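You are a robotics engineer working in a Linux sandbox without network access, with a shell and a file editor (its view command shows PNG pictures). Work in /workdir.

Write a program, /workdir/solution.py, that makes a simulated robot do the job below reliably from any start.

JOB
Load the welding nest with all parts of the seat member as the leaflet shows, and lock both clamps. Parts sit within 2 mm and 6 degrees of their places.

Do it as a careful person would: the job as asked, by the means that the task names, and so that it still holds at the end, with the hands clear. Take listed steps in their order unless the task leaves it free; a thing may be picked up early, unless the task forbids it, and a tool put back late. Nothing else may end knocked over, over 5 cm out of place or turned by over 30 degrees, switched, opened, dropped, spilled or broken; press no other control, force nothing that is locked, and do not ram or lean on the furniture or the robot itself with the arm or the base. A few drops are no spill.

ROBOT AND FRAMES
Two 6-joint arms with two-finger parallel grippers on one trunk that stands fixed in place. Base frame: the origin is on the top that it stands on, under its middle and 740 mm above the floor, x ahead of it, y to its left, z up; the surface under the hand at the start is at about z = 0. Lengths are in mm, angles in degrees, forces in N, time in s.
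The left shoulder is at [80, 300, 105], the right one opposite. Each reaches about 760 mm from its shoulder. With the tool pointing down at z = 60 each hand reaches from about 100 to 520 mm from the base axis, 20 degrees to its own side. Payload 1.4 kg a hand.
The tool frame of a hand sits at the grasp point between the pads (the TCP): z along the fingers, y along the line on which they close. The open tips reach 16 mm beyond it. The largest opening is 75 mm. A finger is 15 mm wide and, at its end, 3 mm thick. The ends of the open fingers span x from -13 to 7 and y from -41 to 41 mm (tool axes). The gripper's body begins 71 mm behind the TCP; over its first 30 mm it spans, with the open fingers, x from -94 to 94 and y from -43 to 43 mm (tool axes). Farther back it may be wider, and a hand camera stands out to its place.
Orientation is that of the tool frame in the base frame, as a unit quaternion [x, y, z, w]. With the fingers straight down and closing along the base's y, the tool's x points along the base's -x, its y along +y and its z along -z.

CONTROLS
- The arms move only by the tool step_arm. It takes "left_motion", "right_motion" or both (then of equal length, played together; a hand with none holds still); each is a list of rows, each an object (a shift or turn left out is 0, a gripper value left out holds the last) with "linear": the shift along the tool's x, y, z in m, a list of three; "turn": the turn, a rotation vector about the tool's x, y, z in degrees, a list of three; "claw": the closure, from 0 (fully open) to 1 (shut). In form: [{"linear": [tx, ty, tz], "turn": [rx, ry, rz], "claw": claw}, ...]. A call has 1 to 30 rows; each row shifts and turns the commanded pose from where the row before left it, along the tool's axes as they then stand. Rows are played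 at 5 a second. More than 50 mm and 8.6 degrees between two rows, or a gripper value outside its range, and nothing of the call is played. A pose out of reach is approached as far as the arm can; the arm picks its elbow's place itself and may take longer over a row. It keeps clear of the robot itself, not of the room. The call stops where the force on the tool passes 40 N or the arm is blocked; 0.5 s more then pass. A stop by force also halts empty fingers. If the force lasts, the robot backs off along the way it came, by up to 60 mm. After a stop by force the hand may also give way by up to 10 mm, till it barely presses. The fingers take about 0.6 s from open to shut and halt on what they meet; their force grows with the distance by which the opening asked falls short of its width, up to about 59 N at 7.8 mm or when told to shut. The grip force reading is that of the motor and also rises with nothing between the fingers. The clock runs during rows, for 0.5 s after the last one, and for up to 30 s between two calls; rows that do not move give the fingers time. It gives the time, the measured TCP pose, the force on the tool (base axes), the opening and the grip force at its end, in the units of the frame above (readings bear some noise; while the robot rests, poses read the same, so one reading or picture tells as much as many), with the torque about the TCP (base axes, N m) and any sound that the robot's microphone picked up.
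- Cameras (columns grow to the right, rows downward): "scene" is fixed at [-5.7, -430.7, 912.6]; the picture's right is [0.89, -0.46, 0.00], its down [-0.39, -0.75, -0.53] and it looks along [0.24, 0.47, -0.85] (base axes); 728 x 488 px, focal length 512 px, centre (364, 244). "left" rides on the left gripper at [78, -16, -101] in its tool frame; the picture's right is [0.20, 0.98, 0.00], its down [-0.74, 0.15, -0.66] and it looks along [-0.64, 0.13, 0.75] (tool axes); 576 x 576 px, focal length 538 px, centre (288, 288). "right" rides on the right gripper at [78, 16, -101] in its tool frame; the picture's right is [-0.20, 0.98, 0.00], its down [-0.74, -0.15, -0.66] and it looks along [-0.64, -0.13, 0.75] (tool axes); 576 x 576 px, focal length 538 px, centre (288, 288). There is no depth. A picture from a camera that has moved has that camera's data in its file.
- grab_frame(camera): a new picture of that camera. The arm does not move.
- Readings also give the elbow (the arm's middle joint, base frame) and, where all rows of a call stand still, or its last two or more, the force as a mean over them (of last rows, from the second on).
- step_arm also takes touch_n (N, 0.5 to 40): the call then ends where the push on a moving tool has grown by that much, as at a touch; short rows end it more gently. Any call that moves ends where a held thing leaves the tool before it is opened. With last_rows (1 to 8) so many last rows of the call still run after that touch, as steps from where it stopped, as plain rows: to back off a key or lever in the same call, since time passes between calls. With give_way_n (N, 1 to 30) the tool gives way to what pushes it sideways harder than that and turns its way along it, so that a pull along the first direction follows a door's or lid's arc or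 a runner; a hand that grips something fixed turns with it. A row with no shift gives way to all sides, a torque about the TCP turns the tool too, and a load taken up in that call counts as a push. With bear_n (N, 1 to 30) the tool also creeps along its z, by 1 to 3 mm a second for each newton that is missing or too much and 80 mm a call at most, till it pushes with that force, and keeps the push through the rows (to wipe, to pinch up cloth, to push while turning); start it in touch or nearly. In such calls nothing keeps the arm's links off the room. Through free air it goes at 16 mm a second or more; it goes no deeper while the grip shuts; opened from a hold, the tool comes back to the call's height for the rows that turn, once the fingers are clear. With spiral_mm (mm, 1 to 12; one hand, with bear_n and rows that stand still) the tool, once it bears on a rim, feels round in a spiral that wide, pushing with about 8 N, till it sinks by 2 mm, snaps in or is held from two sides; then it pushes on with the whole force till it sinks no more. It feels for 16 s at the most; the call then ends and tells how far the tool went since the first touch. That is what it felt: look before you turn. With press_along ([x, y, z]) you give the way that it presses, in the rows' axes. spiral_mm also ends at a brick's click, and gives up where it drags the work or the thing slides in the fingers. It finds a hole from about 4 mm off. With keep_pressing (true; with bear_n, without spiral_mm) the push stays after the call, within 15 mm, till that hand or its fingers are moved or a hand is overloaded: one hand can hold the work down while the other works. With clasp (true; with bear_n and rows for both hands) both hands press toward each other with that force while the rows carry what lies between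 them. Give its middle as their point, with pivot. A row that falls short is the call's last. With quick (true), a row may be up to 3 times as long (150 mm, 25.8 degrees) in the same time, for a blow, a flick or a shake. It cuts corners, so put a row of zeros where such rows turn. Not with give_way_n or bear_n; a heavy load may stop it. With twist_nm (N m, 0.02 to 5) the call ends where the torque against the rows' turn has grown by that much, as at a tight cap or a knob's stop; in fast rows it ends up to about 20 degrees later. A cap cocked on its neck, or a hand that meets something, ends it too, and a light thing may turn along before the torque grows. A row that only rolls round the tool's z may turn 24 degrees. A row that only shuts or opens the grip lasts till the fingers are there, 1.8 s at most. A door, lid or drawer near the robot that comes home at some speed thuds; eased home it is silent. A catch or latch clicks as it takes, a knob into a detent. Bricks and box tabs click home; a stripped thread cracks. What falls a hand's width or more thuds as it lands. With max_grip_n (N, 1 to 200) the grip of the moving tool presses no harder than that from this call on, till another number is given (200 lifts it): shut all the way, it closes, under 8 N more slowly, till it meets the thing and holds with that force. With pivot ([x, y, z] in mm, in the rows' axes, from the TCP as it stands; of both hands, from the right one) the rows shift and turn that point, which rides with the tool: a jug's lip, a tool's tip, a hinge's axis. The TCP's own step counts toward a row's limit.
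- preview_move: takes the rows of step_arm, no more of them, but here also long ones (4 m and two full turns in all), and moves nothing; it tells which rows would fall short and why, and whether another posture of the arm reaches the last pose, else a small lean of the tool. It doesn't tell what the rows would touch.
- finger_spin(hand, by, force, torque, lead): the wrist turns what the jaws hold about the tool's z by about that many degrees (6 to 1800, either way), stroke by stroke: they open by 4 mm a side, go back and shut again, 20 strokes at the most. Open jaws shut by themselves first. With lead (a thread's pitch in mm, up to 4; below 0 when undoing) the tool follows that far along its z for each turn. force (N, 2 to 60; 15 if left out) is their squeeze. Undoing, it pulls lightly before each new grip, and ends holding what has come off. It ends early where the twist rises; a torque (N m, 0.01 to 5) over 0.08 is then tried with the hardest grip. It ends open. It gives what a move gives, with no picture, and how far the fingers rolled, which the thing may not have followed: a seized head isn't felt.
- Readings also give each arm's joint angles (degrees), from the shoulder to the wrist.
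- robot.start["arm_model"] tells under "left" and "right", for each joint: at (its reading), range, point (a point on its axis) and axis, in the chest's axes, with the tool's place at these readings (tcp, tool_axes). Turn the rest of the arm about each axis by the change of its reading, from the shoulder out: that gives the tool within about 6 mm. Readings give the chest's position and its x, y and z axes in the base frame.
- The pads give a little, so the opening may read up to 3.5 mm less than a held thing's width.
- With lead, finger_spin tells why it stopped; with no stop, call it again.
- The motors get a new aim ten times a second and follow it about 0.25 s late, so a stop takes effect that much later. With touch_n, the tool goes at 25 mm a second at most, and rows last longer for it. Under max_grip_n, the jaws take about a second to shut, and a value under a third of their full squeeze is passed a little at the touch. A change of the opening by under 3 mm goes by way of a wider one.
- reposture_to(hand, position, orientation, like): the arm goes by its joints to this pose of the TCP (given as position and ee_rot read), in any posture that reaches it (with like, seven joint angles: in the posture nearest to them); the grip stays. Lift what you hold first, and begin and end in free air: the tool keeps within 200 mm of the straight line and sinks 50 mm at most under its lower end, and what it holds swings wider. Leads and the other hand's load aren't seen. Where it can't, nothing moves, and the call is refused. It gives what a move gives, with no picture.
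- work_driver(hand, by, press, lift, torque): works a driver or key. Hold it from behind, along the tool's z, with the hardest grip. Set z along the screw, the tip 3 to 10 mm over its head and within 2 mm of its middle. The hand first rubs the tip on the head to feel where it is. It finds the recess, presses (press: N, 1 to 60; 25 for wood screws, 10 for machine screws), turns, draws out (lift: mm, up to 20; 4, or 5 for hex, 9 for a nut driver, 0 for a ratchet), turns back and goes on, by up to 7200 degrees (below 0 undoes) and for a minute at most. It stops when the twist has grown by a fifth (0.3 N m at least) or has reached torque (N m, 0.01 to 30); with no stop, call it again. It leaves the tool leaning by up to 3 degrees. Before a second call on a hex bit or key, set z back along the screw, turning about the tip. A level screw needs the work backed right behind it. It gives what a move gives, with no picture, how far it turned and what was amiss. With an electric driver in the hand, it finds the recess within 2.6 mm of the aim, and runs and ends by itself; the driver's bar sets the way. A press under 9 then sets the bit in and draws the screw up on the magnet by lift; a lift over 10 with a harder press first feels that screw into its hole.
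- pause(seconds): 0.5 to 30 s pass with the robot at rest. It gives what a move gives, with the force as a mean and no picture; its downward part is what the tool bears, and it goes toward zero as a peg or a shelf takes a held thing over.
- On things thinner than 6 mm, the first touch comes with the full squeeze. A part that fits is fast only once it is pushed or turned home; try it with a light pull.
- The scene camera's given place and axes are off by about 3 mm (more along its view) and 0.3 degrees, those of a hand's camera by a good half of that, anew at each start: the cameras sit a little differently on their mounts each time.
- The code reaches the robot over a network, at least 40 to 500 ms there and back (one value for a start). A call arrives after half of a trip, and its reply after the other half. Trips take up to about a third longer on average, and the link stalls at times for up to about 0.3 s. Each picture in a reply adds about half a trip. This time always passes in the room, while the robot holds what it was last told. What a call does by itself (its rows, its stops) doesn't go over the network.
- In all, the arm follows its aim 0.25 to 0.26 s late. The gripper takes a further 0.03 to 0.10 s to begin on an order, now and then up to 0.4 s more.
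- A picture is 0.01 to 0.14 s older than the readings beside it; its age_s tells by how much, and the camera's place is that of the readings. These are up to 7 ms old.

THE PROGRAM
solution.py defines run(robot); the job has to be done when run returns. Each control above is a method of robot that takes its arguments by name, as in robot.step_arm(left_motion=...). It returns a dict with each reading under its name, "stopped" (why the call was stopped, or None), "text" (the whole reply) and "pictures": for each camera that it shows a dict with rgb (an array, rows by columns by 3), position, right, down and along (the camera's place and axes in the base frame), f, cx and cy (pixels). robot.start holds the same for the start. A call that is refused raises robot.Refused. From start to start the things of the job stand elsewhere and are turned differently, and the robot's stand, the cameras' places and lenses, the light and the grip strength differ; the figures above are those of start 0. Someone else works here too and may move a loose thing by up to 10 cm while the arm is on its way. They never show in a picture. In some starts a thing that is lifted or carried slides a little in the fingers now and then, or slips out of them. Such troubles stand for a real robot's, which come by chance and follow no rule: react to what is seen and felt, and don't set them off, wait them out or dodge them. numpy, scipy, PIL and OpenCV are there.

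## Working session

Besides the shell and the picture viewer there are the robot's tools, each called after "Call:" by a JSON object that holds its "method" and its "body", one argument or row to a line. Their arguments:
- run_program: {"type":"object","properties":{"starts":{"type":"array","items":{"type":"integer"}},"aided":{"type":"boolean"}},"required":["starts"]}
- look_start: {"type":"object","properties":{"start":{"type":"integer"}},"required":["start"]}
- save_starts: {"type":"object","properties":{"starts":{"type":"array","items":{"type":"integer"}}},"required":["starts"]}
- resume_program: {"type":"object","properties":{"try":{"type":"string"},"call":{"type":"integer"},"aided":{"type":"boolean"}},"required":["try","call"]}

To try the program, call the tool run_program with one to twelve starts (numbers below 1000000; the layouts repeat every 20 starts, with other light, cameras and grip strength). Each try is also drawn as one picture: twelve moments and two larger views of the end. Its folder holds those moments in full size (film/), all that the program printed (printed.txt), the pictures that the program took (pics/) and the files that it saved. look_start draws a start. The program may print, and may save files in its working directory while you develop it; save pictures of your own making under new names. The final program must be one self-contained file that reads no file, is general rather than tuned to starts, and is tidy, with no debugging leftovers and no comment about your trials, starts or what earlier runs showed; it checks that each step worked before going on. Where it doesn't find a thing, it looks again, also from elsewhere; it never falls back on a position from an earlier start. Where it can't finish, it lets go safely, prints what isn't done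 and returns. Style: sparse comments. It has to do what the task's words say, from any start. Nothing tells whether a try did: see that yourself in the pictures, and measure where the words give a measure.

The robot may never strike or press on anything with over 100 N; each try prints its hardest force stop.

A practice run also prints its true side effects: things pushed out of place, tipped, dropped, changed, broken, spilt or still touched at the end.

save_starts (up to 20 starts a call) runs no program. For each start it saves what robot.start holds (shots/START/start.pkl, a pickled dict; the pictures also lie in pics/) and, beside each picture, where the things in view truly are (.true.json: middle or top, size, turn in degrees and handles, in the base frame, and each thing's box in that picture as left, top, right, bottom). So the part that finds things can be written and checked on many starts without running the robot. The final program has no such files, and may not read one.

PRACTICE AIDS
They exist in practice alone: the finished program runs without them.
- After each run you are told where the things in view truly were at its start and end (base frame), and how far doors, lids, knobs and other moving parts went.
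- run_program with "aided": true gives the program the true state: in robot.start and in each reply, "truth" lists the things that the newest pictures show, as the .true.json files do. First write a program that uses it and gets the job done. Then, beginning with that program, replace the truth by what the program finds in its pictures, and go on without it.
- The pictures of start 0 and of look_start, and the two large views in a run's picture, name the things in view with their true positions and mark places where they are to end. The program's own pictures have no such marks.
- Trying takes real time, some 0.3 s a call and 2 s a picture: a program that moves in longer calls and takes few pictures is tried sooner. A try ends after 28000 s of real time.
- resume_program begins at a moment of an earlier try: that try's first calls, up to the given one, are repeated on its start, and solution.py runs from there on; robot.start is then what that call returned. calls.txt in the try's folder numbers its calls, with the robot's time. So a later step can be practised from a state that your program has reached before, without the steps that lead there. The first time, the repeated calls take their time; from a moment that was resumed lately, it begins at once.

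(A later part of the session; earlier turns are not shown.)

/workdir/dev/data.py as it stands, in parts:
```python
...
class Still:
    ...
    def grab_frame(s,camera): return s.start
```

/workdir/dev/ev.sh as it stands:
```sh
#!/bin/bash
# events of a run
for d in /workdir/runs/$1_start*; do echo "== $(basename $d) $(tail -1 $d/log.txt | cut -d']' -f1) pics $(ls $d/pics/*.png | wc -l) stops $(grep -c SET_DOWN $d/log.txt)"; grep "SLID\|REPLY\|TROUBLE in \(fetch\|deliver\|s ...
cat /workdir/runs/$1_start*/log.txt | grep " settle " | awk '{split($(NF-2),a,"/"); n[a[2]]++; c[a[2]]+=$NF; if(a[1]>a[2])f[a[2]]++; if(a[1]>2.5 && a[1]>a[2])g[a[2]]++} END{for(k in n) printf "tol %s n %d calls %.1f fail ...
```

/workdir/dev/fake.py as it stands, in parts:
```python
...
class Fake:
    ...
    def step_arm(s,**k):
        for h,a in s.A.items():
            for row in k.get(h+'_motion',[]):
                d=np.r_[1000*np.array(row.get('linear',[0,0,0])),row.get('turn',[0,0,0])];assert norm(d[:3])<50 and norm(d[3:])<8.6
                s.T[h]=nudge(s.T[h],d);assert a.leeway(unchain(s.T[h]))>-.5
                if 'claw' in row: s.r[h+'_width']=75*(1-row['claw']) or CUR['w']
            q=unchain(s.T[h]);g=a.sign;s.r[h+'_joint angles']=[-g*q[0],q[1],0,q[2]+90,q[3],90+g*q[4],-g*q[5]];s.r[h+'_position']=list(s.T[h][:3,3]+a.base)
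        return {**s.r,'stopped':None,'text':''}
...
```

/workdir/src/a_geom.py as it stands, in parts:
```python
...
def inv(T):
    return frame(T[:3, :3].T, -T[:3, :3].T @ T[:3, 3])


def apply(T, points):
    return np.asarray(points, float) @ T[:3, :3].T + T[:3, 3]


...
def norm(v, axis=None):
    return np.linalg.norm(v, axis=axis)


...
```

```bash
cd /workdir; dev/ev.sh 028 150 14; cp -r src tmp/src_v5
```

```text
== 028_start11 [640 t1350 c210 pics 168 stops 2
[164 t371 c66]   REPLY ['stopped in row 7 (right hand): the held thing left the tool; the commanded pose is now the measured one']
[164 t371 c66]   TROUBLE in deliver : stopped in row 7 (right hand): the held thing left the tool; the commanded pose is now the measured one
[473 t958 c150]   TROUBLE in fetch : the yellow weld nut is not where it was
== 028_start15 [640 t1150 c161 pics 163 stops 2
[193 t340 c44]   REPLY ['stopped in row 10 (left hand): the held thing left the tool; the commanded pose is now the measured one']
[193 t340 c44]   TROUBLE in deliver : stopped in row 10 (left hand): the held thing left the tool; the commanded pose is now the measured one
[208 t366 c48]   TROUBLE in fetch : the short stiffener is not where it was
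[319 t540 c72]   REPLY ["left hand out of reach, approached as far as the arm can: row 1 (row 1: the arm can't take that pose from this posture; short
[320 t542 c72]   REPLY ['left hand out of reach, approached as far as the arm can: row 11 (row 11: joint 4 at its end (1 is at the shoulder); short by
[321 t543 c72]   TROUBLE in deliver : the arm cannot get there
== 028_start19 [665 t1214 c248 pics 157 stops 2
[324 t508 c59]   TROUBLE in deliver : the flanged pressing does not go onto the pins
tol 1.2 n 27 calls 2.2 fail 0 bad 0; tol 0.8 n 13 calls 3.8 fail 2 bad 0; tol 0.9 n 37 calls 4.4 fail 6 bad 0; tol 2.0 n 37 calls 1.4 fail 1 bad 0; tol 1.5 n 40 calls 0.8 fail 0 bad 0; tol 2 n 12 calls 0.7 fail 0 bad 0; tol 2.5 n 47 calls 0.4 fail 0 bad 0; tol 3 n 12 calls 0.4 fail 0 bad 0; 
```

Call:
{"method": "run_program", "body": {
  "starts": [20,21,24,25,26,28,29,30,31,32]
}}

```text
start 20: the program ran to its end; ended at 1122 s after 672 calls; force stops 0; side effects: none; picture: runs/029_start20/film.png
truly, at the start (base frame, mm): narrow channel middle [132.0, 75.0, 9.0], turned -68.0 degrees; short stiffener middle [441.0, 422.0, 16.0], turned -177.0 degrees; flanged pressing middle [260.0, 389.0, 18.0], turned -70.0 degrees; seat bracket middle [503.0, 207.0, 15.0], turned 16.0 degrees; crush tube middle [314.0, -233.0, 16.0], turned -23.0 degrees; seat bracket middle [230.0, -145.0, 15.0], turned 81.0 degrees; yellow weld nut middle [199.0, -319.0, 5.0], turned 26.0 degrees; yellow weld nut middle [306.0, -106.0, 5.0], turned 12.0 degrees; yellow weld nut middle [506.0, 52.0, 5.0], turned -76.0 degrees; yellow weld nut middle [60.0, -113.0, 5.0], turned 172.0 degrees; red nest clamp middle [417.0, 154.0, 106.0], turned to 98.0 degrees (shut -3.0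, open 98.0); orange nest clamp middle [417.0, 46.0, 106.0], turned to 98.0 degrees (shut -3.0, open 98.0); leaflet middle [696.0, 137.0, 133.0], turned -89.0 degrees
truly, at the end (base frame, mm): flanged pressing middle [315.0, 100.0, 48.0], turned -90.0 degrees; seat bracket middle [315.0, 158.0, 82.0], turned 90.0 degrees; seat bracket middle [315.0, 42.0, 82.0], turned -90.0 degrees; yellow weld nut middle [315.0, 72.0, 74.0], turned 120.0 degrees; yellow weld nut middle [315.0, 20.0, 74.0], turned -61.0 degrees; yellow weld nut middle [315.0, 128.0, 74.0], turned -180.0 degrees; yellow weld nut middle [315.0, 180.0, 74.0], turned 59.0 degrees
truly, parts that move: red nest clamp turns from -3 (shut) to 98 (open) degrees: 98 at the start, -0.2 to 98 on the way, -0.2 at the end; orange nest clamp turns from -3 (shut) to 98 (open) degrees: 98 at the start, -0.2 to 98 on the way, -0.2 at the end
All parts are loaded and both clamps are locked.

start 21: the program ran to its end; ended at 1530 s after 724 calls; force stops 0; side effects: none; picture: runs/029_start21/film.png
truly, at the start (base frame, mm): narrow channel middle [157.0, 126.0, 9.0], turned -106.0 degrees; short stiffener middle [487.0, 292.0, 16.0], turned 59.0 degrees; flanged pressing middle [339.0, 395.0, 18.0], turned -119.0 degrees; crush tube middle [330.0, -363.0, 16.0], turned -161.0 degrees; seat bracket middle [175.0, -139.0, 15.0], turned -16.0 degrees; crush tube middle [300.0, -158.0, 16.0], turned 85.0 degrees; seat bracket middle [184.0, -226.0, 15.0], turned 167.0 degrees; yellow weld nut middle [434.0, -174.0, 5.0], turned -119.0 degrees; yellow weld nut middle [442.0, -373.0, 5.0], turned 114.0 degrees; yellow weld nut middle [471.0, -307.0, 5.0], turned -153.0 degrees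; red nest clamp middle [417.0, 104.0, 106.0], turned to 98.0 degrees (shut -3.0, open 98.0); orange nest clamp middle [417.0, -4.0, 106.0], turned to 98.0 degrees (shut -3.0, open 98.0); leaflet middle [720.0, 123.0, 133.0], turned -95.0 degrees
truly, at the end (base frame, mm): narrow channel middle [315.0, 50.0, 39.0], turned -90.0 degrees; flanged pressing middle [315.0, 50.0, 48.0], turned 90.0 degrees; seat bracket middle [315.0, -8.0, 82.0], turned -90.0 degrees; seat bracket middle [315.0, 108.0, 82.0], turned 90.0 degrees; yellow weld nut middle [315.0, -30.0, 74.0], turned -120.0 degrees; yellow weld nut middle [315.0, 130.0, 74.0], turned 119.0 degrees; yellow weld nut middle [315.0, 78.0, 74.0], turned -120.0 degrees; yellow weld nut middle [315.0, 22.0, 74.0], turned -60.0 degrees
truly, parts that move: red nest clamp turns from -3 (shut) to 98 (open) degrees: 98 at the start, -0.2 to 98 on the way, -0.2 at the end; orange nest clamp turns from -3 (shut) to 98 (open) degrees: 98 at the start, -0.2 to 98 on the way, -0.2 at the end
All parts are loaded and both clamps are locked.

start 24: the program ran to its end; ended at 1206 s after 646 calls; force stops 0; side effects: none; picture: runs/029_start24/film.png
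truly, at the start (base frame, mm): narrow channel middle [101.0, 558.0, 9.0], turned -118.0 degrees; short stiffener middle [502.0, 430.0, 16.0], turned 37.0 degrees; flanged pressing middle [354.0, 659.0, 18.0], turned -96.0 degrees; crush tube middle [415.0, 109.0, 16.0], turned 109.0 degrees; seat bracket middle [332.0, 19.0, 15.0], turned -68.0 degrees; crush tube middle [309.0, 110.0, 16.0], turned -50.0 degrees; seat bracket middle [56.0, 112.0, 15.0], turned -41.0 degrees; yellow weld nut middle [166.0, 266.0, 5.0], turned -58.0 degrees; yellow weld nut middle [168.0, 171.0, 5.0], turned -15.0 degrees; yellow weld nut middle [463.0, 261.0, 5.0], turned -64.0 degrees; yellow weld nut middle [431.0, -112.0, 5.0], turned -47.0 degrees; orange nest clamp middle [417.0, 246.0, 107.0], turned to 97.3 degrees (shut -3.0, open 98.0); red nest clamp middle [417.0, 354.0, 106.0], turned to 98.0 degrees (shut -3.0, open 98.0); leaflet middle [716.0, 309.0, 133.0], turned -90.0 degrees
truly, at the end (base frame, mm): narrow channel middle [315.0, 300.0, 39.0], turned -90.0 degrees; flanged pressing middle [315.0, 300.0, 48.0], turned 90.0 degrees; seat bracket middle [315.0, 242.0, 82.0], turned -90.0 degrees; seat bracket middle [315.0, 358.0, 82.0], turned 90.0 degrees; yellow weld nut middle [315.0, 272.0, 74.0], turned 121.0 degrees; yellow weld nut middle [315.0, 380.0, 74.0], turned -60.0 degrees; yellow weld nut middle [315.0, 328.0, 74.0], turned 180.0 degrees; yellow weld nut middle [315.0, 220.0, 74.0], turned -120.0 degrees; red nest clamp middle [369.0, 354.0, 121.0], turned to -0.2 degrees (shut -3.0, open 98.0); long copper arm middle [185.0, -878.0, 20.0], turned -90.0 degrees
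truly, parts that move: orange nest clamp turns from -3 (shut) to 98 (open) degrees: 97.3 at the start, -0.2 to 97.3 on the way, -0.2 at the end; red nest clamp turns from -3 (shut) to 98 (open) degrees: 98 at the start, -0.2 to 98 on the way, -0.2 at the end
All parts are loaded and both clamps are locked.

start 25: the program ran to its end; ended at 1011 s after 516 calls; force stops 0; side effects: none; picture: runs/029_start25/film.png
truly, at the start (base frame, mm): narrow channel middle [66.0, 594.0, 9.0], turned 103.0 degrees; short stiffener middle [173.0, 544.0, 16.0], turned -59.0 degrees; flanged pressing middle [445.0, 565.0, 18.0], turned -105.0 degrees; crush tube middle [539.0, 293.0, 16.0], turned -169.0 degrees; seat bracket middle [174.0, 175.0, 15.0], turned -166.0 degrees; crush tube middle [437.0, 140.0, 16.0], turned 129.0 degrees; yellow weld nut middle [382.0, 104.0, 5.0], turned -167.0 degrees; yellow weld nut middle [389.0, -3.0, 5.0], turned 125.0 degrees; yellow weld nut middle [248.0, 82.0, 5.0], turned -175.0 degrees; yellow weld nut middle [499.0, 350.0, 5.0], turned 36.0 degrees; orange nest clamp middle [417.0, 246.0, 106.0], turned to 98.0 degrees (shut -3.0, open 98.0); red nest clamp middle [417.0, 354.0, 106.0], turned to 98.0 degrees (shut -3.0, open 98.0); leaflet middle [708.0, 313.0, 133.0], turned -85.0 degrees
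truly, at the end (base frame, mm): narrow channel middle [315.0, 300.0, 39.0], turned 90.0 degrees; flanged pressing middle [315.0, 300.0, 48.0], turned 90.0 degrees; seat bracket middle [315.0, 358.0, 82.0], turned 90.0 degrees; seat bracket middle [315.0, 242.0, 82.0], turned -90.0 degrees; yellow weld nut middle [315.0, 328.0, 74.0], turned -60.0 degrees; yellow weld nut middle [315.0, 220.0, 74.0], turned 60.0 degrees; yellow weld nut middle [315.0, 380.0, 74.0], turned -121.0 degrees; yellow weld nut middle [315.0, 272.0, 74.0], turned 61.0 degrees; red nest clamp middle [369.0, 354.0, 121.0], turned to -0.2 degrees (shut -3.0, open 98.0)
truly, parts that move: orange nest clamp turns from -3 (shut) to 98 (open) degrees: 98 at the start, -0.2 to 98 on the way, -0.2 at the end; red nest clamp turns from -3 (shut) to 98 (open) degrees: 98 at the start, -0.2 to 98 on the way, -0.2 at the end
All parts are loaded and both clamps are locked.

start 26: the program ran to its end; ended at 1520 s after 726 calls; force stops 0; side effects: none; picture: runs/029_start26/film.png
truly, at the start (base frame, mm): narrow channel middle [168.0, 532.0, 9.0], turned -8.0 degrees; short stiffener middle [539.0, 410.0, 16.0], turned -74.0 degrees; flanged pressing middle [392.0, 519.0, 18.0], turned 66.0 degrees; crush tube middle [177.0, 242.0, 16.0], turned -97.0 degrees; seat bracket middle [220.0, -96.0, 15.0], turned -178.0 degrees; crush tube middle [444.0, 5.0, 16.0], turned 114.0 degrees; seat bracket middle [143.0, -187.0, 15.0], turned 73.0 degrees; yellow weld nut middle [216.0, 67.0, 5.0], turned -178.0 degrees; yellow weld nut middle [293.0, -184.0, 5.0], turned 2.0 degrees; yellow weld nut middle [472.0, 184.0, 5.0], turned 146.0 degrees; yellow weld nut middle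 [324.0, 19.0, 5.0], turned -92.0 degrees; red nest clamp middle [417.0, 254.0, 106.0], turned to 98.0 degrees (shut -3.0, open 98.0); orange nest clamp middle [417.0, 146.0, 106.0], turned to 98.0 degrees (shut -3.0, open 98.0)
truly, at the end (base frame, mm): narrow channel middle [315.0, 200.0, 39.0], turned -90.0 degrees; flanged pressing middle [315.0, 200.0, 48.0], turned -90.0 degrees; seat bracket middle [315.0, 142.0, 82.0], turned -90.0 degrees; seat bracket middle [315.0, 258.0, 82.0], turned 90.0 degrees; yellow weld nut middle [315.0, 172.0, 74.0], turned -120.0 degrees; yellow weld nut middle [315.0, 120.0, 74.0], turned -1.0 degrees; yellow weld nut middle [315.0, 228.0, 74.0], turned 179.0 degrees; yellow weld nut middle [315.0, 280.0, 74.0], turned -59.0 degrees
truly, parts that move: red nest clamp turns from -3 (shut) to 98 (open) degrees: 98 at the start, -0.2 to 98 on the way, -0.2 at the end; orange nest clamp turns from -3 (shut) to 98 (open) degrees: 98 at the start, -0.2 to 98 on the way, -0.2 at the end
All parts are loaded and both clamps are locked.

start 28: the program ran to its end; ended at 1651 s after 764 calls; force stops 0; side effects: none; picture: runs/029_start28/film.png
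truly, at the start (base frame, mm): narrow channel middle [129.0, 553.0, 9.0], turned 56.0 degrees; short stiffener middle [503.0, 535.0, 16.0], turned -96.0 degrees; flanged pressing middle [361.0, 573.0, 18.0], turned 92.0 degrees; crush tube middle [457.0, 258.0, 16.0], turned 82.0 degrees; seat bracket middle [512.0, 368.0, 15.0], turned -90.0 degrees; crush tube middle [431.0, 86.0, 16.0], turned 142.0 degrees; seat bracket middle [278.0, -141.0, 15.0], turned -29.0 degrees; yellow weld nut middle [331.0, 149.0, 5.0], turned -2.0 degrees; yellow weld nut middle [327.0, 73.0, 5.0], turned 129.0 degrees; yellow weld nut middle [495.0, 125.0, 5.0], turned -178.0 degrees; yellow weld nut middle [374.0, 24.0, 5.0], turned -175.0 degrees; red nest clamp middle [417.0, 354.0, 106.0], turned to 98.0 degrees (shut -3.0, open 98.0); orange nest clamp middle [417.0, 246.0, 107.0], turned to 97.0 degrees (shut -3.0, open 98.0)
truly, at the end (base frame, mm): narrow channel middle [315.0, 300.0, 39.0], turned 90.0 degrees; flanged pressing middle [315.0, 300.0, 48.0], turned -90.0 degrees; seat bracket middle [315.0, 358.0, 82.0], turned 90.0 degrees; seat bracket middle [315.0, 242.0, 82.0], turned -90.0 degrees; yellow weld nut middle [315.0, 272.0, 74.0], turned 120.0 degrees; yellow weld nut middle [315.0, 220.0, 74.0], turned 0.0 degrees; yellow weld nut middle [315.0, 328.0, 74.0], turned 121.0 degrees; yellow weld nut middle [315.0, 380.0, 74.0], turned -121.0 degrees; long copper arm middle [185.0, -878.0, 20.0], turned -90.0 degrees; red nest clamp middle [369.0, 354.0, 121.0], turned to -0.2 degrees (shut -3.0, open 98.0)
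truly, parts that move: red nest clamp turns from -3 (shut) to 98 (open) degrees: 98 at the start, -0.2 to 98 on the way, -0.2 at the end; orange nest clamp turns from -3 (shut) to 98 (open) degrees: 97 at the start, -0.2 to 98 on the way, -0.2 at the end
All parts are loaded and both clamps are locked.

start 29: the program ran to its end; ended at 1126 s after 576 calls; force stops 0; side effects: none; picture: runs/029_start29/film.png
truly, at the start (base frame, mm): narrow channel middle [183.0, 473.0, 9.0], turned -79.0 degrees; short stiffener middle [652.0, 426.0, 16.0], turned 156.0 degrees; flanged pressing middle [364.0, 489.0, 18.0], turned -93.0 degrees; crush tube middle [525.0, 95.0, 16.0], turned -152.0 degrees; seat bracket middle [155.0, 105.0, 15.0], turned -77.0 degrees; crush tube middle [301.0, -16.0, 16.0], turned -66.0 degrees; seat bracket middle [469.0, -127.0, 15.0], turned -67.0 degrees; yellow weld nut middle [381.0, -113.0, 5.0], turned -150.0 degrees; yellow weld nut middle [301.0, -311.0, 5.0], turned -92.0 degrees; yellow weld nut middle [396.0, -12.0, 5.0], turned 109.0 degrees; yellow weld nut middle [95.0, -6.0, 5.0], turned 9.0 degrees; red nest clamp middle [417.0, 254.0, 107.0], turned to 97.7 degrees (shut -3.0, open 98.0); orange nest clamp middle [417.0, 146.0, 106.0], turned to 98.0 degrees (shut -3.0, open 98.0)
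truly, at the end (base frame, mm): narrow channel middle [315.0, 200.0, 39.0], turned 90.0 degrees; flanged pressing middle [315.0, 200.0, 48.0], turned -90.0 degrees; seat bracket middle [315.0, 142.0, 82.0], turned -90.0 degrees; seat bracket middle [315.0, 258.0, 82.0], turned 90.0 degrees; yellow weld nut middle [315.0, 120.0, 74.0], turned -179.0 degrees; yellow weld nut middle [315.0, 228.0, 74.0], turned 2.0 degrees; yellow weld nut middle [315.0, 172.0, 74.0], turned -120.0 degrees
truly, parts that move: red nest clamp turns from -3 (shut) to 98 (open) degrees: 97.7 at the start, -0.2 to 97.7 on the way, -0.2 at the end; orange nest clamp turns from -3 (shut) to 98 (open) degrees: 98 at the start, -0.2 to 98 on the way, -0.2 at the end
All parts are loaded and both clamps are locked.

start 30: the program ran to its end; ended at 993 s after 604 calls; force stops 0; side effects: none; picture: runs/029_start30/film.png
truly, at the start (base frame, mm): narrow channel middle [106.0, 94.0, 9.0], turned -85.0 degrees; short stiffener middle [132.0, -128.0, 16.0], turned 131.0 degrees; flanged pressing middle [370.0, 95.0, 18.0], turned -92.0 degrees; crush tube middle [416.0, -517.0, 16.0], turned -10.0 degrees; seat bracket middle [264.0, -421.0, 15.0], turned -99.0 degrees; crush tube middle [343.0, -397.0, 16.0], turned 44.0 degrees; seat bracket middle [128.0, -439.0, 15.0], turned 104.0 degrees; yellow weld nut middle [383.0, -478.0, 5.0], turned 1.0 degrees; yellow weld nut middle [472.0, -524.0, 5.0], turned -157.0 degrees; yellow weld nut middle [368.0, -612.0, 5.0], turned -166.0 degrees; yellow weld nut middle [361.0, -529.0, 5.0], turned -17.0 degrees; notebook middle [730.0, 350.0, 7.0], turned -98.0 degrees; orange nest clamp middle [417.0, -254.0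, 106.0], turned to 98.0 degrees (shut -3.0, open 98.0); red nest clamp middle [417.0, -146.0, 106.0], turned to 98.0 degrees (shut -3.0, open 98.0)
truly, at the end (base frame, mm): narrow channel middle [315.0, -200.0, 39.0], turned -90.0 degrees; flanged pressing middle [315.0, -200.0, 48.0], turned -90.0 degrees; seat bracket middle [315.0, -258.0, 82.0], turned -90.0 degrees; seat bracket middle [315.0, -142.0, 82.0], turned 90.0 degrees; yellow weld nut middle [315.0, -280.0, 74.0], turned 60.0 degrees; yellow weld nut middle [315.0, -172.0, 74.0], turned -120.0 degrees; yellow weld nut middle [315.0, -228.0, 74.0], turned -60.0 degrees; yellow weld nut middle [315.0, -120.0, 74.0], turned 121.0 degrees
truly, parts that move: orange nest clamp turns from -3 (shut) to 98 (open) degrees: 98 at the start, -0.2 to 98 on the way, -0.2 at the end; red nest clamp turns from -3 (shut) to 98 (open) degrees: 98 at the start, -0.2 to 98 on the way, -0.2 at the end
All parts are loaded and both clamps are locked.

start 31: the program ran to its end; ended at 1214 s after 668 calls; force stops 0; side effects: none; picture: runs/029_start31/film.png
truly, at the start (base frame, mm): narrow channel middle [44.0, 149.0, 9.0], turned 10.0 degrees; short stiffener middle [342.0, 160.0, 16.0], turned 143.0 degrees; flanged pressing middle [246.0, 337.0, 18.0], turned -24.0 degrees; crush tube middle [439.0, -106.0, 16.0], turned -146.0 degrees; seat bracket middle [123.0, -132.0, 15.0], turned 88.0 degrees; crush tube middle [493.0, -100.0, 16.0], turned -47.0 degrees; seat bracket middle [341.0, -316.0, 15.0], turned 89.0 degrees; yellow weld nut middle [469.0, -374.0, 5.0], turned 41.0 degrees; yellow weld nut middle [443.0, 37.0, 5.0], turned -74.0 degrees; yellow weld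 nut middle [132.0, -218.0, 5.0], turned 74.0 degrees; orange nest clamp middle [367.0, -104.0, 106.0], turned to 98.0 degrees (shut -3.0, open 98.0); red nest clamp middle [367.0, 4.0, 106.0], turned to 98.0 degrees (shut -3.0, open 98.0); notebook middle [680.0, 500.0, 7.0], turned -98.0 degrees; leaflet middle [665.0, -8.0, 133.0], turned -82.0 degrees
truly, at the end (base frame, mm): narrow channel middle [265.0, -50.0, 39.0], turned -90.0 degrees; flanged pressing middle [265.0, -50.0, 48.0], turned 90.0 degrees; seat bracket middle [265.0, 8.0, 82.0], turned 90.0 degrees; seat bracket middle [265.0, -108.0, 82.0], turned -90.0 degrees; yellow weld nut middle [265.0, -130.0, 74.0], turned 121.0 degrees; yellow weld nut middle [265.0, 30.0, 74.0], turned 60.0 degrees; yellow weld nut middle [265.0, -78.0, 74.0], turned 59.0 degrees; yellow weld nut middle [265.0, -22.0, 74.0], turned -180.0 degrees
truly, parts that move: orange nest clamp turns from -3 (shut) to 98 (open) degrees: 98 at the start, -0.2 to 98 on the way, -0.2 at the end; red nest clamp turns from -3 (shut) to 98 (open) degrees: 98 at the start, -0.2 to 98 on the way, -0.2 at the end
All parts are loaded and both clamps are locked.

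start 32: the program ran to its end; ended at 897 s after 521 calls; force stops 0; side effects: none; picture: runs/029_start32/film.png
truly, at the start (base frame, mm): narrow channel middle [101.0, 480.0, 9.0], turned -103.0 degrees; short stiffener middle [466.0, 516.0, 16.0], turned -96.0 degrees; flanged pressing middle [366.0, 693.0, 18.0], turned -24.0 degrees; crush tube middle [468.0, 219.0, 16.0], turned 156.0 degrees; crush tube middle [334.0, 109.0, 16.0], turned -33.0 degrees; seat bracket middle [301.0, -177.0, 15.0], turned 109.0 degrees; yellow weld nut middle [284.0, 98.0, 5.0], turned -64.0 degrees; yellow weld nut middle [315.0, 41.0, 5.0], turned -4.0 degrees; yellow weld nut middle [192.0, 57.0, 5.0], turned 8.0 degrees; orange nest clamp middle [417.0, 246.0, 106.0], turned to 98.0 degrees (shut -3.0, open 98.0); red nest clamp middle [417.0, 354.0, 106.0], turned to 98.0 degrees (shut -3.0, open 98.0); leaflet middle [713.0, 192.0, 133.0], turned -90.0 degrees
truly, at the end (base frame, mm): narrow channel middle [315.0, 300.0, 39.0], turned 90.0 degrees; flanged pressing middle [315.0, 300.0, 48.0], turned 90.0 degrees; crush tube middle [315.0, 380.0, 48.0], turned 29.0 degrees; seat bracket middle [315.0, 358.0, 82.0], turned 90.0 degrees; seat bracket middle [315.0, 242.0, 82.0], turned -90.0 degrees; yellow weld nut middle [315.0, 328.0, 74.0], turned 180.0 degrees; yellow weld nut middle [315.0, 220.0, 74.0], turned -122.0 degrees; yellow weld nut middle [315.0, 272.0, 74.0], turned -121.0 degrees; red nest clamp middle [369.0, 354.0, 121.0], turned to -0.2 degrees (shut -3.0, open 98.0); long copper arm middle [185.0, -878.0, 20.0], turned -90.0 degrees
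truly, parts that move: orange nest clamp turns from -3 (shut) to 98 (open) degrees: 98 at the start, -0.2 to 98 on the way, -0.2 at the end; red nest clamp turns from -3 (shut) to 98 (open) degrees: 98 at the start, -0.2 to 98 on the way, -0.2 at the end
All parts are loaded and both clamps are locked.
```

```bash
cd /workdir; dev/ev.sh 029 140 14 | sed 's/ t[0-9]* c[0-9]*\]  */] /' | grep -v "REPLY .'stopped"; for d in runs/029_*; do echo "$(basename $d) clicks: $(grep "click" $d/log.txt | cut -d' ' -f1 | tr -d '[' | tr '\n' ' ') lock at $(grep LOCK $d/log.txt | cut -d' ' -f1)"; done
```

```text
== 029_start20 [672 t1122 c128 pics 168 stops 3
[71] SLID channel [51.9 -0.   0.1  0.1 -0.1 -0. ]
[228] TROUBLE in deliver : the crush tube does not go onto the pins
== 029_start21 [724 t1530 c173 pics 174 stops 3
[69] TROUBLE in fetch : the crush tube is not where it was
[317] TROUBLE in deliver : the seat bracket does not go onto the pins
[574] TROUBLE in fetch : the yellow weld nut is not where it was
== 029_start24 [646 t1206 c187 pics 164 stops 1
[333] TROUBLE in fetch : stopped in row 11 (left hand): the held thing left the tool; the commanded pose is now the measured one
[463] TROUBLE in fetch : the yellow weld nut is not where it was
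== 029_start25 [516 t1011 c308 pics 142 stops 0
[324] TROUBLE in fetch : the yellow weld nut is not where it was
[457] REPLY ["left hand out of reach, approached as far as the arm can: row 1 (row 1: the arm can't take that pose from this pos
== 029_start26 [726 t1520 c215 pics 182 stops 0
[590] TROUBLE in fetch : the yellow weld nut is not where it was
== 029_start28 [764 t1650 c283 pics 199 stops 3
[25] TROUBLE in swing : the orange clamp has moved
[149] TROUBLE in fetch : the crush tube is not where it was
[247] TROUBLE in deliver : the crush tube does not go onto the pins
[609] TROUBLE in fetch : the yellow weld nut is not where it was
== 029_start29 [576 t1126 c134 pics 139 stops 1
[490] SLID nut [ 0.2  0.  -1.1 -0.1  5.1 -0.3]
[498] SLID nut [-0.3  0.1  1.7 -0.  -7.4  0.6]
== 029_start30 [604 t993 c122 pics 143 stops 1
== 029_start31 [668 t1214 c182 pics 159 stops 2
[166] TROUBLE in fetch : the crush tube is not where it was
[268] TROUBLE in fetch : stopped in row 11 (left hand): the held thing left the tool; the commanded pose is now the measured one
[575] TROUBLE in fetch : the yellow weld nut is not where it was
== 029_start32 [521 t897 c126 pics 137 stops 0
tol 1.2 n 83 calls 2.2 fail 0 bad 0; tol 0.8 n 43 calls 4.2 fail 7 bad 0; tol 0.9 n 128 calls 3.7 fail 5 bad 1; tol 2.0 n 128 calls 1.1 fail 4 bad 1; tol 1.5 n 126 calls 1.3 fail 1 bad 0; tol 2 n 47 calls 0.4 fail 0 bad 0; tol 2.5 n 141 calls 0.6 fail 0 bad 0; tol 3 n 47 calls 0.1 fail 1 bad 1; 
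029_start20 clicks:  lock at [613
029_start21 clicks:  lock at [654
029_start24 clicks:  lock at [578
029_start25 clicks:  lock at [446
029_start26 clicks:  lock at [657
029_start28 clicks:  lock at [708
029_start29 clicks:  lock at [501
029_start30 clicks:  lock at [545
029_start31 clicks:  lock at [610
029_start32 clicks:  lock at [444
```

View /workdir/runs/029_start29/film.png

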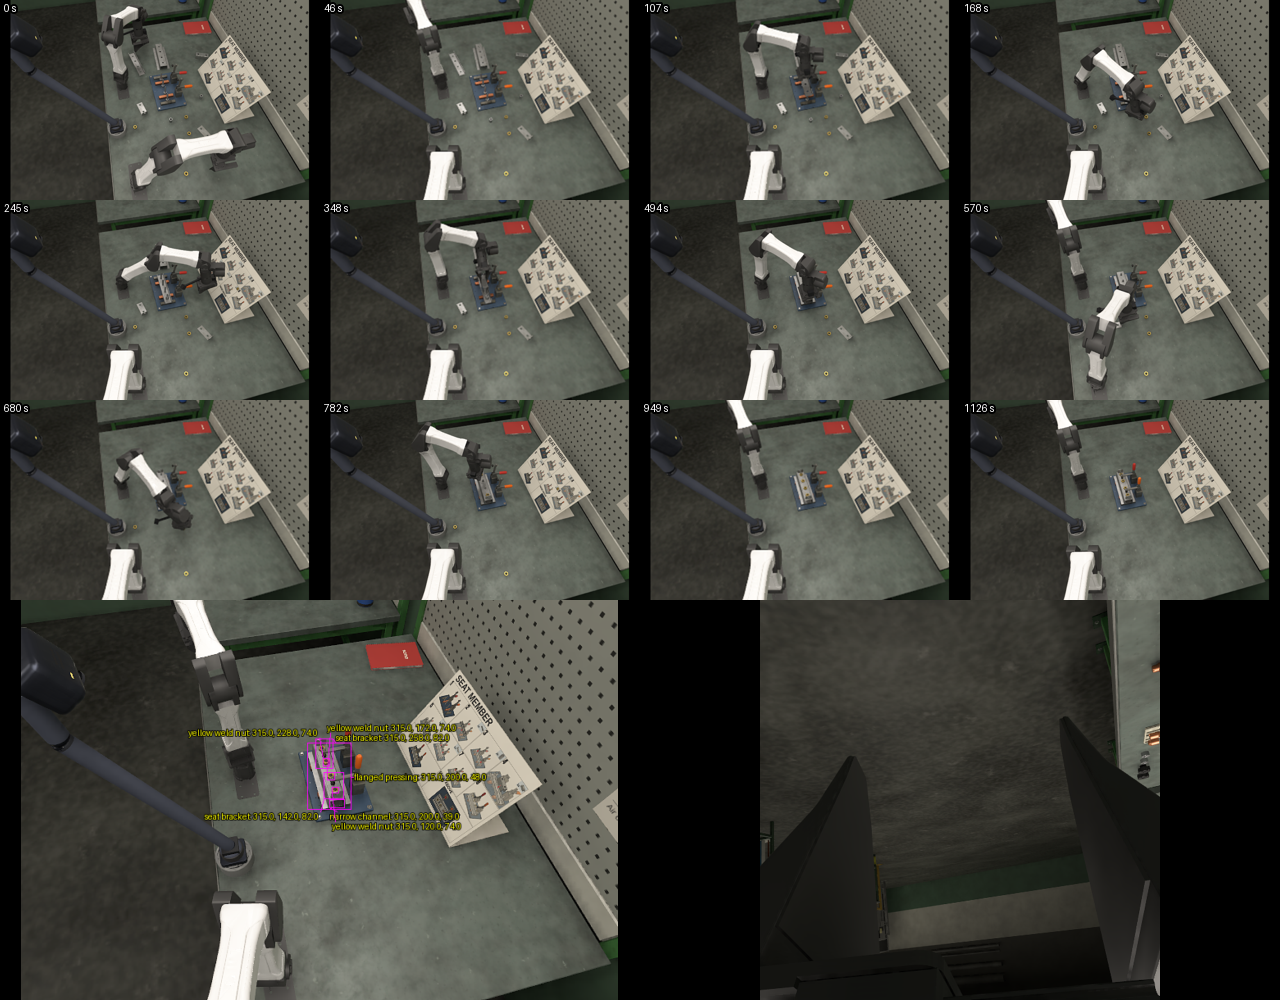

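```bash
cd /workdir; grep -c "click" runs/*/log.txt runs/*/printed.txt 2>/dev/null | grep -v ":0" | tr '\n' ' '; echo; grep -h -B6 -A3 "click" $(grep -l click runs/*/log.txt | tail -1) | cut -c1-200 | head -60; echo; awk -F'[][ ]' '$2>=545' runs/029_start30/log.txt | grep -v "see nest" | cut -c1-170 | head -50
```

```text
runs/011_start1/log.txt:2 
[57 t73 c3]       at [417.5 100.3 166.1] err [ 9.4 -1.1 -2.5] [-0.2 -1.  -0.1] F [ 7.3 -2.2  1.2] w 18.1
[58 t74 c3]       at [413.2 100.6 167.6] err [ 9.1 -0.8 -1.8] [ 0.1 -1.   0.1] F [ 8.5 -3.   1. ] w 18.5
[59 t75 c3]       at [409.5 100.4 168.7] err [ 9.2 -1.1 -1.5] [ 0.3 -1.1  0.3] F [ 7.9 -2.8  0.7] w 18.5
[60 t76 c3]       at [403.9 100.9 170.6] err [ 7.7 -0.6 -0.1] [ 0.2 -1.2  0.4] F [ 5.5 -3.   1. ] w 18.5
[61 t77 c3]       at [395.  101.3 171.9] err [ 2.7 -0.2  0.9] [ 0.3 -0.7  0.1] F [ 3.6 -3.5  2.2] w 18.5
[62 t78 c3]       at [384.3 102.4 172.5] err [-4.   0.9  1.4] [ 0.4  0.5 -0.5] F [ 0.9 -3.1  3.9] w 18.5
[63 t79 c3]   REPLY None ['heard: click']
[63 t79 c3]       at [381.7 101.4 172.7] err [-2.6 -0.1  1.8] [ 0.3  0.8 -0.6] F [ 3.  -1.7  4.3] w 18.1
[64 t80 c3]       at [380.8 101.4 172.2] err [ 0.5 -0.1  1.6] [ 0.2  0.3 -0.3] F [ 4.2 -2.9  4.2] w 18.1
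[65 t82 c3]       at [380.5 101.6 172. ] err [4.2 0.  2. ] [ 0.1 -0.3  0. ] F [ 5.9 -4.   2.6] w 18.1
--
[120 t151 c5]       at [422.5  -4.1 162.8] err [ 6.3  3.4 -3.1] [ 0.6 -0.6  0.4] F [8.3 5.2 1.3] w 18.5
[121 t152 c5]       at [420.4  -4.4 163.8] err [ 8.   3.  -3.4] [ 0.6 -0.7  0.4] F [8.5 5.5 1.9] w 18.5
[122 t153 c5]       at [416.7  -4.6 165.6] err [ 8.3  2.9 -2.8] [ 0.2 -1.1  0.4] F [8.8 5.5 1.6] w 18.5
[123 t154 c5]       at [412.5  -4.9 167. ] err [ 8.   2.5 -2.4] [ 0.1 -0.9  0.3] F [8.3 5.9 1.7] w 18.5
[124 t155 c5]       at [404.8  -4.8 169.8] err [ 4.3  2.6 -0.3] [ 0.1 -1.1  0.4] F [6.1 5.5 2.4] w 18.5
[125 t156 c5]       at [388.3  -6.8 171.9] err [-8.2  0.6  1.3] [-0.5  0.3  1.5] F [0.6 3.6 3.8] w 18.5
[126 t157 c5]   REPLY None ['heard: click']
[126 t157 c5]       at [385.4  -7.1 171.9] err [-7.   0.3  1. ] [-0.3  1.1  1.6] F [3.1 6.5 4.2] w 18.5
[127 t158 c5]       at [383.2  -5.5 171.9] err [-5.2  1.8  0.9] [-0.2  0.8  1.6] F [3.9 5.1 3. ] w 18.5
[128 t159 c5]       at [382.5  -5.5 172.2] err [-1.8  1.8  1.4] [-0.1  0.2  1.2] F [4.2 6.2 4. ] w 18.5

[545 t854 c116]     see nut 0.83 n101 d [ 0.   0.5 -3.5 -1.9  1.1  0.7] 
[545 t854 c116]   SEAT nut [-0.1 -0.2 -0.8 -0.6  0.3  0.4]
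[545 t854 c116] LOCK
[545 t854 c116] SWING red clamp    
[547 t861 c116]       anchor [2.2 0.8 2.6]
[549 t863 c117]     see lever 0.64 n130 d [-0.2 -0.3 -0.5 -0.   0.   0.1] 
[549 t863 c117]     clamp red clamp True 98.0 truth []
[550 t865 c117]     settle 0.8/3 in 0
[552 t869 c117]     settle 1.6/2 in 1
[553 t871 c117]     width 11.8 8
[558 t887 c118]     see lever 0.73 n142 d [ 1.   0.1 -0.2  0.1  7.3 -0. ] 
[558 t887 c118]     clamp red clamp True 35.3 truth []
[558 t887 c118] SWING red clamp    
[560 t892 c118]       anchor [ 0.  -0.2 -0. ]
[562 t893 c118]     see lever 0.84 n103 d [ 0.7 -0.1 -1.2 -0.5 -2.5  0.7] 
[562 t893 c118]     clamp red clamp True 32.7 truth []
[563 t896 c118]     settle 2.0/3 in 0
[564 t898 c118]     settle 0.8/2 in 0
[565 t899 c118]     width 18.5 200
[570 t911 c119]     see lever 0.84 n105 d [ 1.3 -1.9  0.5 -0.7 -1.2 -0. ] 
[570 t911 c119]     clamp red clamp True -3.0 truth []
[570 t911 c119] SWING orange clamp    
[573 t917 c119]       anchor [ 0.1 -0.5  0.2]
[574 t917 c119]     see lever 0.72 n120 d [ 0.6  0.9 -0.7 -0.4 -0.1 -0.1] 
[574 t917 c119]     clamp orange clamp True 98.0 truth []
[575 t919 c119]     settle 1.5/3 in 0
[576 t922 c119]     settle 1.2/2 in 0
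[577 t925 c119]     width 11.8 8
[582 t940 c120]     see lever 0.70 n139 d [ 0.7  0.1  0.9 -0.1 10.6  0.2] 
[582 t940 c120]     clamp orange clamp True 38.7 truth []
[582 t940 c120] SWING orange clamp    
[584 t946 c120]       anchor [ 0.8 -0.3  0.6]
[586 t946 c121]     see lever 0.85 n102 d [-0.1 -0.1 -1.  -0.6 -2.3  0.7] 
[586 t946 c121]     clamp orange clamp True 36.2 truth []
[587 t949 c121]     settle 2.8/3 in 0
[588 t951 c121]     settle 1.0/2 in 0
[589 t952 c121]     width 18.5 200
[594 t965 c121]     see lever 0.78 n103 d [-4.  -0.7 -0.2 -0.4  0.9  0.5] 
[594 t965 c121]     clamp orange clamp True -2.6 truth []
[595 t971 c121]       at [  10.8 -566.9  283.4] err [-2.1  1.3  1.5] [-0.2  0.4  0. ] F [ 0.6  3.5 -5.8] w 38.5
[596 t972 c121]       anchor [ 0.4 -0.1 -0. ]
[598 t980 c121]       at [233.8 -72.8 137.2] err [-1.9  1.3 -4. ] [ 0.8  0.4 -0.7] F [-1.6  9.  -3.8] w 58.1
[599 t981 c121]       anchor [ 0.4 -1.6  3.8]
[601 t983 c122]     see lever 0.68 n68 d [ 2.7 -2.3 -2.4  0.2  2.2  0.2] 
[601 t983 c122]     clamp red clamp True -0.9 truth []
[601 t983 c122]     see lever 0.69 n107 d [ 0.6 -0.7 -0.5 -0.   2.3  0.1] 
[601 t983 c122]     clamp orange clamp True -0.3 truth []
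[604 t993 c122]       anchor [-0.1 -0.1 -2.7]
[604 t993 c122] left offsets [ 0.2  1.1 -1.6  0.6  0.6  2.4] flex [ 0.   0.4 -0.7  5.2  2.5  0. ] foot [-2.8 -0.6 -3.4] tip [-0.5 -0.5  0.8 -1.  -0.1  0.6]
[604 t993 c122] right offsets [ 0.3 -0.5  0.3 -1.  -0.8  2.2] flex [0.  0.5 0.6 2.2 2.1 0. ] foot [-1.1  0.2 -3.1] tip [-0.3  0.3 -1.5  0.2  0.1  0.4]
```

```bash
cd /workdir; ls runs | tr '\n' ' '; echo; grep -h "heard" runs/*/log.txt | sed 's/.*heard/heard/' | sort | uniq -c; awk -F'[][ ]' '$2>=50 && $2<=75' runs/011_start1/log.txt | cut -c1-170; tail -42 runs/011_start1/solution.py; ls *.md notes* 2>/dev/null
```

```text
002_start1 003_start0 004_start0 005_start0 006_start0 006_start11 006_start15 006_start3 006_start7 006_start9 007_start0 007_start7 008_start0 008_start7 009_start0 010_start9 011_start1 012_start0 012_start1 012_start10 012_start2 012_start3 012_start4 012_start5 012_start6 012_start7 012_start8 014_start1 015_start1 016_start0 016_start1 016_start4 016_start6 017_start0 018_start0 019_start3 019_start6 019_start7 019_start8 020_start17 020_start18 020_start3 020_start7 021_start10 021_start11 021_start17 021_start2 021_start5 021_start9 022_start11 023_start11 024_start9 025_start11 025_start12 025_start13 025_start14 025_start15 025_start16 025_start19 025_start5 025_start9 026_start0 026_start1 026_start4 026_start6 027_start22 027_start23 027_start27 027_start8 028_start11 028_start15 028_start19 029_start20 029_start21 029_start24 029_start25 029_start26 029_start28 029_start29 029_start30 029_start31 029_start32 
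      2 heard: click']
     23 heard: thud']
[50 t66 c3]       at [430.  102.1 159.1] err [ 0.   0.7 -0. ] [-0.1  0.2 -0.2] F [ 0.  -1.2  2.8] w 38.5
[50 t66 c3]     settle 0.7/2 in 0
[52 t68 c3]       at [430.1 100.  160.3] err [ 2.6 -3.  -0.3] [-0.7  0.1 -0.5] F [ 7.7 -3.   4.6] w 18.1
[53 t69 c3]       at [427.9  99.9 161.3] err [ 4.9 -1.5 -1.7] [-0.4 -0.1 -0.2] F [ 7.3 -2.3  4. ] w 18.5
[54 t70 c3]       at [425.3 100.1 162.8] err [ 5.9 -1.3 -1.9] [-0.4 -0.6 -0.2] F [ 7.2 -3.4  3.3] w 18.1
[55 t71 c3]       at [423.1 100.2 163.7] err [ 7.4 -1.2 -2.5] [-0.4 -0.4 -0.2] F [ 8.2 -2.1  2.2] w 18.1
[56 t72 c3]       at [420.6 100.3 165. ] err [ 8.7 -1.1 -2.4] [-0.3 -0.8 -0.2] F [ 6.4 -2.3  0.8] w 18.1
[57 t73 c3]       at [417.5 100.3 166.1] err [ 9.4 -1.1 -2.5] [-0.2 -1.  -0.1] F [ 7.3 -2.2  1.2] w 18.1
[58 t74 c3]       at [413.2 100.6 167.6] err [ 9.1 -0.8 -1.8] [ 0.1 -1.   0.1] F [ 8.5 -3.   1. ] w 18.5
[59 t75 c3]       at [409.5 100.4 168.7] err [ 9.2 -1.1 -1.5] [ 0.3 -1.1  0.3] F [ 7.9 -2.8  0.7] w 18.5
[60 t76 c3]       at [403.9 100.9 170.6] err [ 7.7 -0.6 -0.1] [ 0.2 -1.2  0.4] F [ 5.5 -3.   1. ] w 18.5
[61 t77 c3]       at [395.  101.3 171.9] err [ 2.7 -0.2  0.9] [ 0.3 -0.7  0.1] F [ 3.6 -3.5  2.2] w 18.5
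[62 t78 c3]       at [384.3 102.4 172.5] err [-4.   0.9  1.4] [ 0.4  0.5 -0.5] F [ 0.9 -3.1  3.9] w 18.5
[63 t79 c3]   REPLY None ['heard: click']
[63 t79 c3]       at [381.7 101.4 172.7] err [-2.6 -0.1  1.8] [ 0.3  0.8 -0.6] F [ 3.  -1.7  4.3] w 18.1
[64 t80 c3]       at [380.8 101.4 172.2] err [ 0.5 -0.1  1.6] [ 0.2  0.3 -0.3] F [ 4.2 -2.9  4.2] w 18.1
[65 t82 c3]       at [380.5 101.6 172. ] err [4.2 0.  2. ] [ 0.1 -0.3  0. ] F [ 5.9 -4.   2.6] w 18.1
[66 t82 c3]       at [380.5 101.7 171.8] err [8.1 0.2 2.5] [-0.1 -0.9  0.6] F [ 6.6 -3.4  2.1] w 18.1
[68 t85 c3]       at [344.1 100.3 208.4] err [ 0.6 -0.9  4.1] [-0.5 -0.5 -0.2] F [ 0.   1.4 -3.7] w 38.5
[69 t85 c4]     clamp red clamp True -4.9 truth [-3.0]
[69 t85 c4] LOCK orange clamp
[70 t91 c4]       at [ 18.2 567.3 283.3] err [-0.4 -2.1  2. ] [0.3 0.2 0.6] F [ 0.6 -1.3 -4.7] w 38.5
[72 t98 c4]       at [377.9  -6.9 215.8] err [-0.8 -0.3 -0.7] [-0.1  0.3  0.3] F [-5.2 -5.5 -5.7] w 30.3
[73 t98 c4]     clamp orange clamp True 98.3 truth [98.0]
[74 t100 c4]       at [386.8  -3.9 200.4] err [1.1 0.8 2.8] [ 0.3 -1.   0.1] F [-4.5 -4.9 -5.6] w 30.3
[75 t101 c4]     settle 1.6/3 in 1
def true_pose(t,kind):
    R=rz(t['yaw']);return frame(R,(np.array(t['centre'])-R@(kind.body.low+kind.body.high)/2)*(1,1,0))
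def truth_survey(s):
    seen=list(s.robot.start['truth']);LOG['truth']=seen
    for sw in(140,100):
        for a in s.arms: s.park(a,sw)
        v=s.look('scene');seen+=v.truth
    n=np.array([t for t in seen if t['name']=='red nest clamp'][0]['pivot'])-[72,54,93];CUR['nest']=shift(*n)
    s.nest.put(shift(*n),on_table(5,1));s.observe(v,s.nest,.4)
    rng=np.random.default_rng(0)
    for t in seen:
        for p in s.parts:
            if p.kind.name==t['name']:
                if p.base is None: p.put(nudge(true_pose(t,p.kind),rng.normal(size=6)*[2,2,0,0,0,2]),on_table(4,4));break
                if norm(p.base[:2,3]-t['centre'][:2])<20: break
    LOG['truth']=seen
if not hasattr(Job,'survey') or AIDED_SURVEY: Job.survey=truth_survey
_run=run
@wrapm(Bench,'__init__')
def _(old,s,r): CUR['job']=s;old(s,r)
def run(robot):
    for t in robot.start.get('truth') or []:
        if t['name']=='red nest clamp': CUR['nest']=shift(*np.array(t['pivot'])-[72,54,93])
    try: (EXPERIMENT or _run)(Spy(robot))
    except Exception as e: P(traceback.format_exc());print('EXC',CUR['n'],repr(e))
    finally:
        j=CUR['job']
        for a in j.arms: P(a.side,'offsets',j.estimate.mean[a.offsets],'flex',10*j.estimate.mean[a.flex],'foot',j.estimate.mean[a.foot],'tip',j.estimate.mean[a.tip],'leads',a.leads.ravel())
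        LOG['mean']=j.estimate.mean;LOG['nest']=j.nest.pose() if j.nest.base is not None else None
        pickle.dump(LOG,open('log.pkl','wb'))


def EXPERIMENT(robot):
    s=Job(robot)
    for arm in s.arms:
        s.find_fingers(arm)
        arm.follow([np.r_[arm.q[0], PARKED], s.parking(arm)], 40)
    s.survey()
    for c in s.clamps: s.lock(c)
    for a in s.arms: s.park(a)
    v=s.look('scene')
    for c in s.clamps: s.see_clamp(v,c)
```

```bash
cd /workdir; sed -n 563,571p runs/029_start30/calls.txt; cat > solution.py <<'EOF'
import numpy as np
from scipy.spatial.transform import Rotation as R
def run(robot):
    r=robot.start
    side='right' if r['right_width']<25 else 'left'
    def go(d):
        nonlocal r
        v=R.from_quat(r[side+'_ee_rot']).inv().apply(d)/1000
        r=robot.step_arm(**{side+'_motion':[{'linear':(v/3).tolist()}]*3+[{}]*3})
        print(d,r[side+'_position'],r[side+'_wrist_force'],r['stopped'],[l for l in r['text'].split('\n') if 'heard' in l])
    print(side,r[side+'_position'],r[side+'_wrist_force'],r[side+'_width'])
    n=0
    while n<9 and np.linalg.norm(r[side+'_wrist_force'])<30 and not r['stopped']:
        go([-8,0,0]);n+=1
    for t in robot.grab_frame(camera=side)['truth']:
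        if 'now' in t: print(t['name'],t['now'])
    go([8*n,0,0])
    for k in range(6):
        go([5,0,0])
        print([(t['name'],t['now']) for t in robot.grab_frame(camera=side)['truth'] if 'now' in t])
EOF
```

```text
563 895.6 s step_arm
564 897.9 s step_arm
565 899.1 s step_arm
566 905.8 s step_arm
567 907.6 s step_arm
568 909.4 s step_arm
569 911.4 s step_arm
570 911.5 s grab_frame
571 913.3 s step_arm
```

Call:
{"method": "resume_program", "body": {
  "try": "029_start30",
  "call": 567,
  "aided": true
}}

```text
start 30: the program ran to its end; ended at 931 s after 19 calls; force stops 0; side effects: nest clamp a is still touched; picture: runs/030_start30/film.png
truly, at the start (base frame, mm): narrow channel middle [106.0, 94.0, 9.0], turned -85.0 degrees; short stiffener middle [132.0, -128.0, 16.0], turned 131.0 degrees; flanged pressing middle [370.0, 95.0, 18.0], turned -92.0 degrees; crush tube middle [416.0, -517.0, 16.0], turned -10.0 degrees; seat bracket middle [264.0, -421.0, 15.0], turned -99.0 degrees; crush tube middle [343.0, -397.0, 16.0], turned 44.0 degrees; seat bracket middle [128.0, -439.0, 15.0], turned 104.0 degrees; yellow weld nut middle [383.0, -478.0, 5.0], turned 1.0 degrees; yellow weld nut middle [472.0, -524.0, 5.0], turned -157.0 degrees; yellow weld nut middle [368.0, -612.0, 5.0], turned -166.0 degrees; yellow weld nut middle [361.0, -529.0, 5.0], turned -17.0 degrees; notebook middle [730.0, 350.0, 7.0], turned -98.0 degrees; orange nest clamp middle [417.0, -254.0, 106.0], turned to 98.0 degrees (shut -3.0, open 98.0); red nest clamp middle [417.0, -146.0, 106.0], turned to 98.0 degrees (shut -3.0, open 98.0)
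truly, at the end (base frame, mm): narrow channel middle [315.0, -200.0, 39.0], turned -90.0 degrees; flanged pressing middle [315.0, -200.0, 48.0], turned -90.0 degrees; seat bracket middle [315.0, -258.0, 82.0], turned -90.0 degrees; seat bracket middle [315.0, -142.0, 82.0], turned 90.0 degrees; yellow weld nut middle [315.0, -280.0, 74.0], turned 60.0 degrees; yellow weld nut middle [315.0, -228.0, 74.0], turned -60.0 degrees; red nest clamp middle [370.0, -146.0, 121.0], turned to 1.7 degrees (shut -3.0, open 98.0); orange nest clamp middle [417.0, -254.0, 106.0], turned to 98.0 degrees (shut -3.0, open 98.0); leaflet middle [577.0, -146.0, 133.0], turned -102.0 degrees
truly, parts that move: orange nest clamp turns from -3 (shut) to 98 (open) degrees: 98 at the start, 98 to 98 on the way, 98 at the end; red nest clamp turns from -3 (shut) to 98 (open) degrees: 98 at the start, -0.3 to 98 on the way, 1.7 at the end
right [383.2, -146.3, 169.6] [7.7, 1.8, 3.5] 18.1
[-8, 0, 0] [383.0, -146.1, 169.5] [11.5, 1.7, 1.0] None []
[-8, 0, 0] [382.3, -145.9, 169.4] [15.5, 1.3, -1.2] None []
[-8, 0, 0] [381.9, -145.5, 169.3] [21.2, 1.9, -3.6] None []
[-8, 0, 0] [381.2, -145.3, 168.9] [26.6, 3.0, -5.6] None []
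[-8, 0, 0] [380.4, -145.7, 168.5] [31.3, 3.4, -8.2] None []
red nest clamp -0.3
orange nest clamp 98.0
[40, 0, 0] [383.6, -146.6, 168.5] [-0.1, 0.2, -6.6] None []
[5, 0, 0] [383.9, -146.9, 168.6] [-1.9, -1.9, -4.6] None []
[('red nest clamp', -0.2), ('orange nest clamp', 98.0)]
[5, 0, 0] [384.0, -147.1, 168.9] [-4.6, -1.5, -3.8] None []
[('red nest clamp', -0.2), ('orange nest clamp', 98.0)]
[5, 0, 0] [384.2, -147.2, 169.1] [-7.2, -2.6, -1.9] None []
[('red nest clamp', -0.2), ('orange nest clamp', 98.0)]
[5, 0, 0] [385.3, -147.5, 169.1] [-10.2, -2.7, -0.2] None []
[('red nest clamp', 0.3), ('orange nest clamp', 98.0)]
[5, 0, 0] [386.3, -147.9, 169.1] [-11.8, -1.0, 0.9] None []
[('red nest clamp', 1.0), ('orange nest clamp', 98.0)]
[5, 0, 0] [387.5, -147.8, 169.0] [-12.8, -2.1, 2.5] None []
[('red nest clamp', 1.7), ('orange nest clamp', 98.0)]
```

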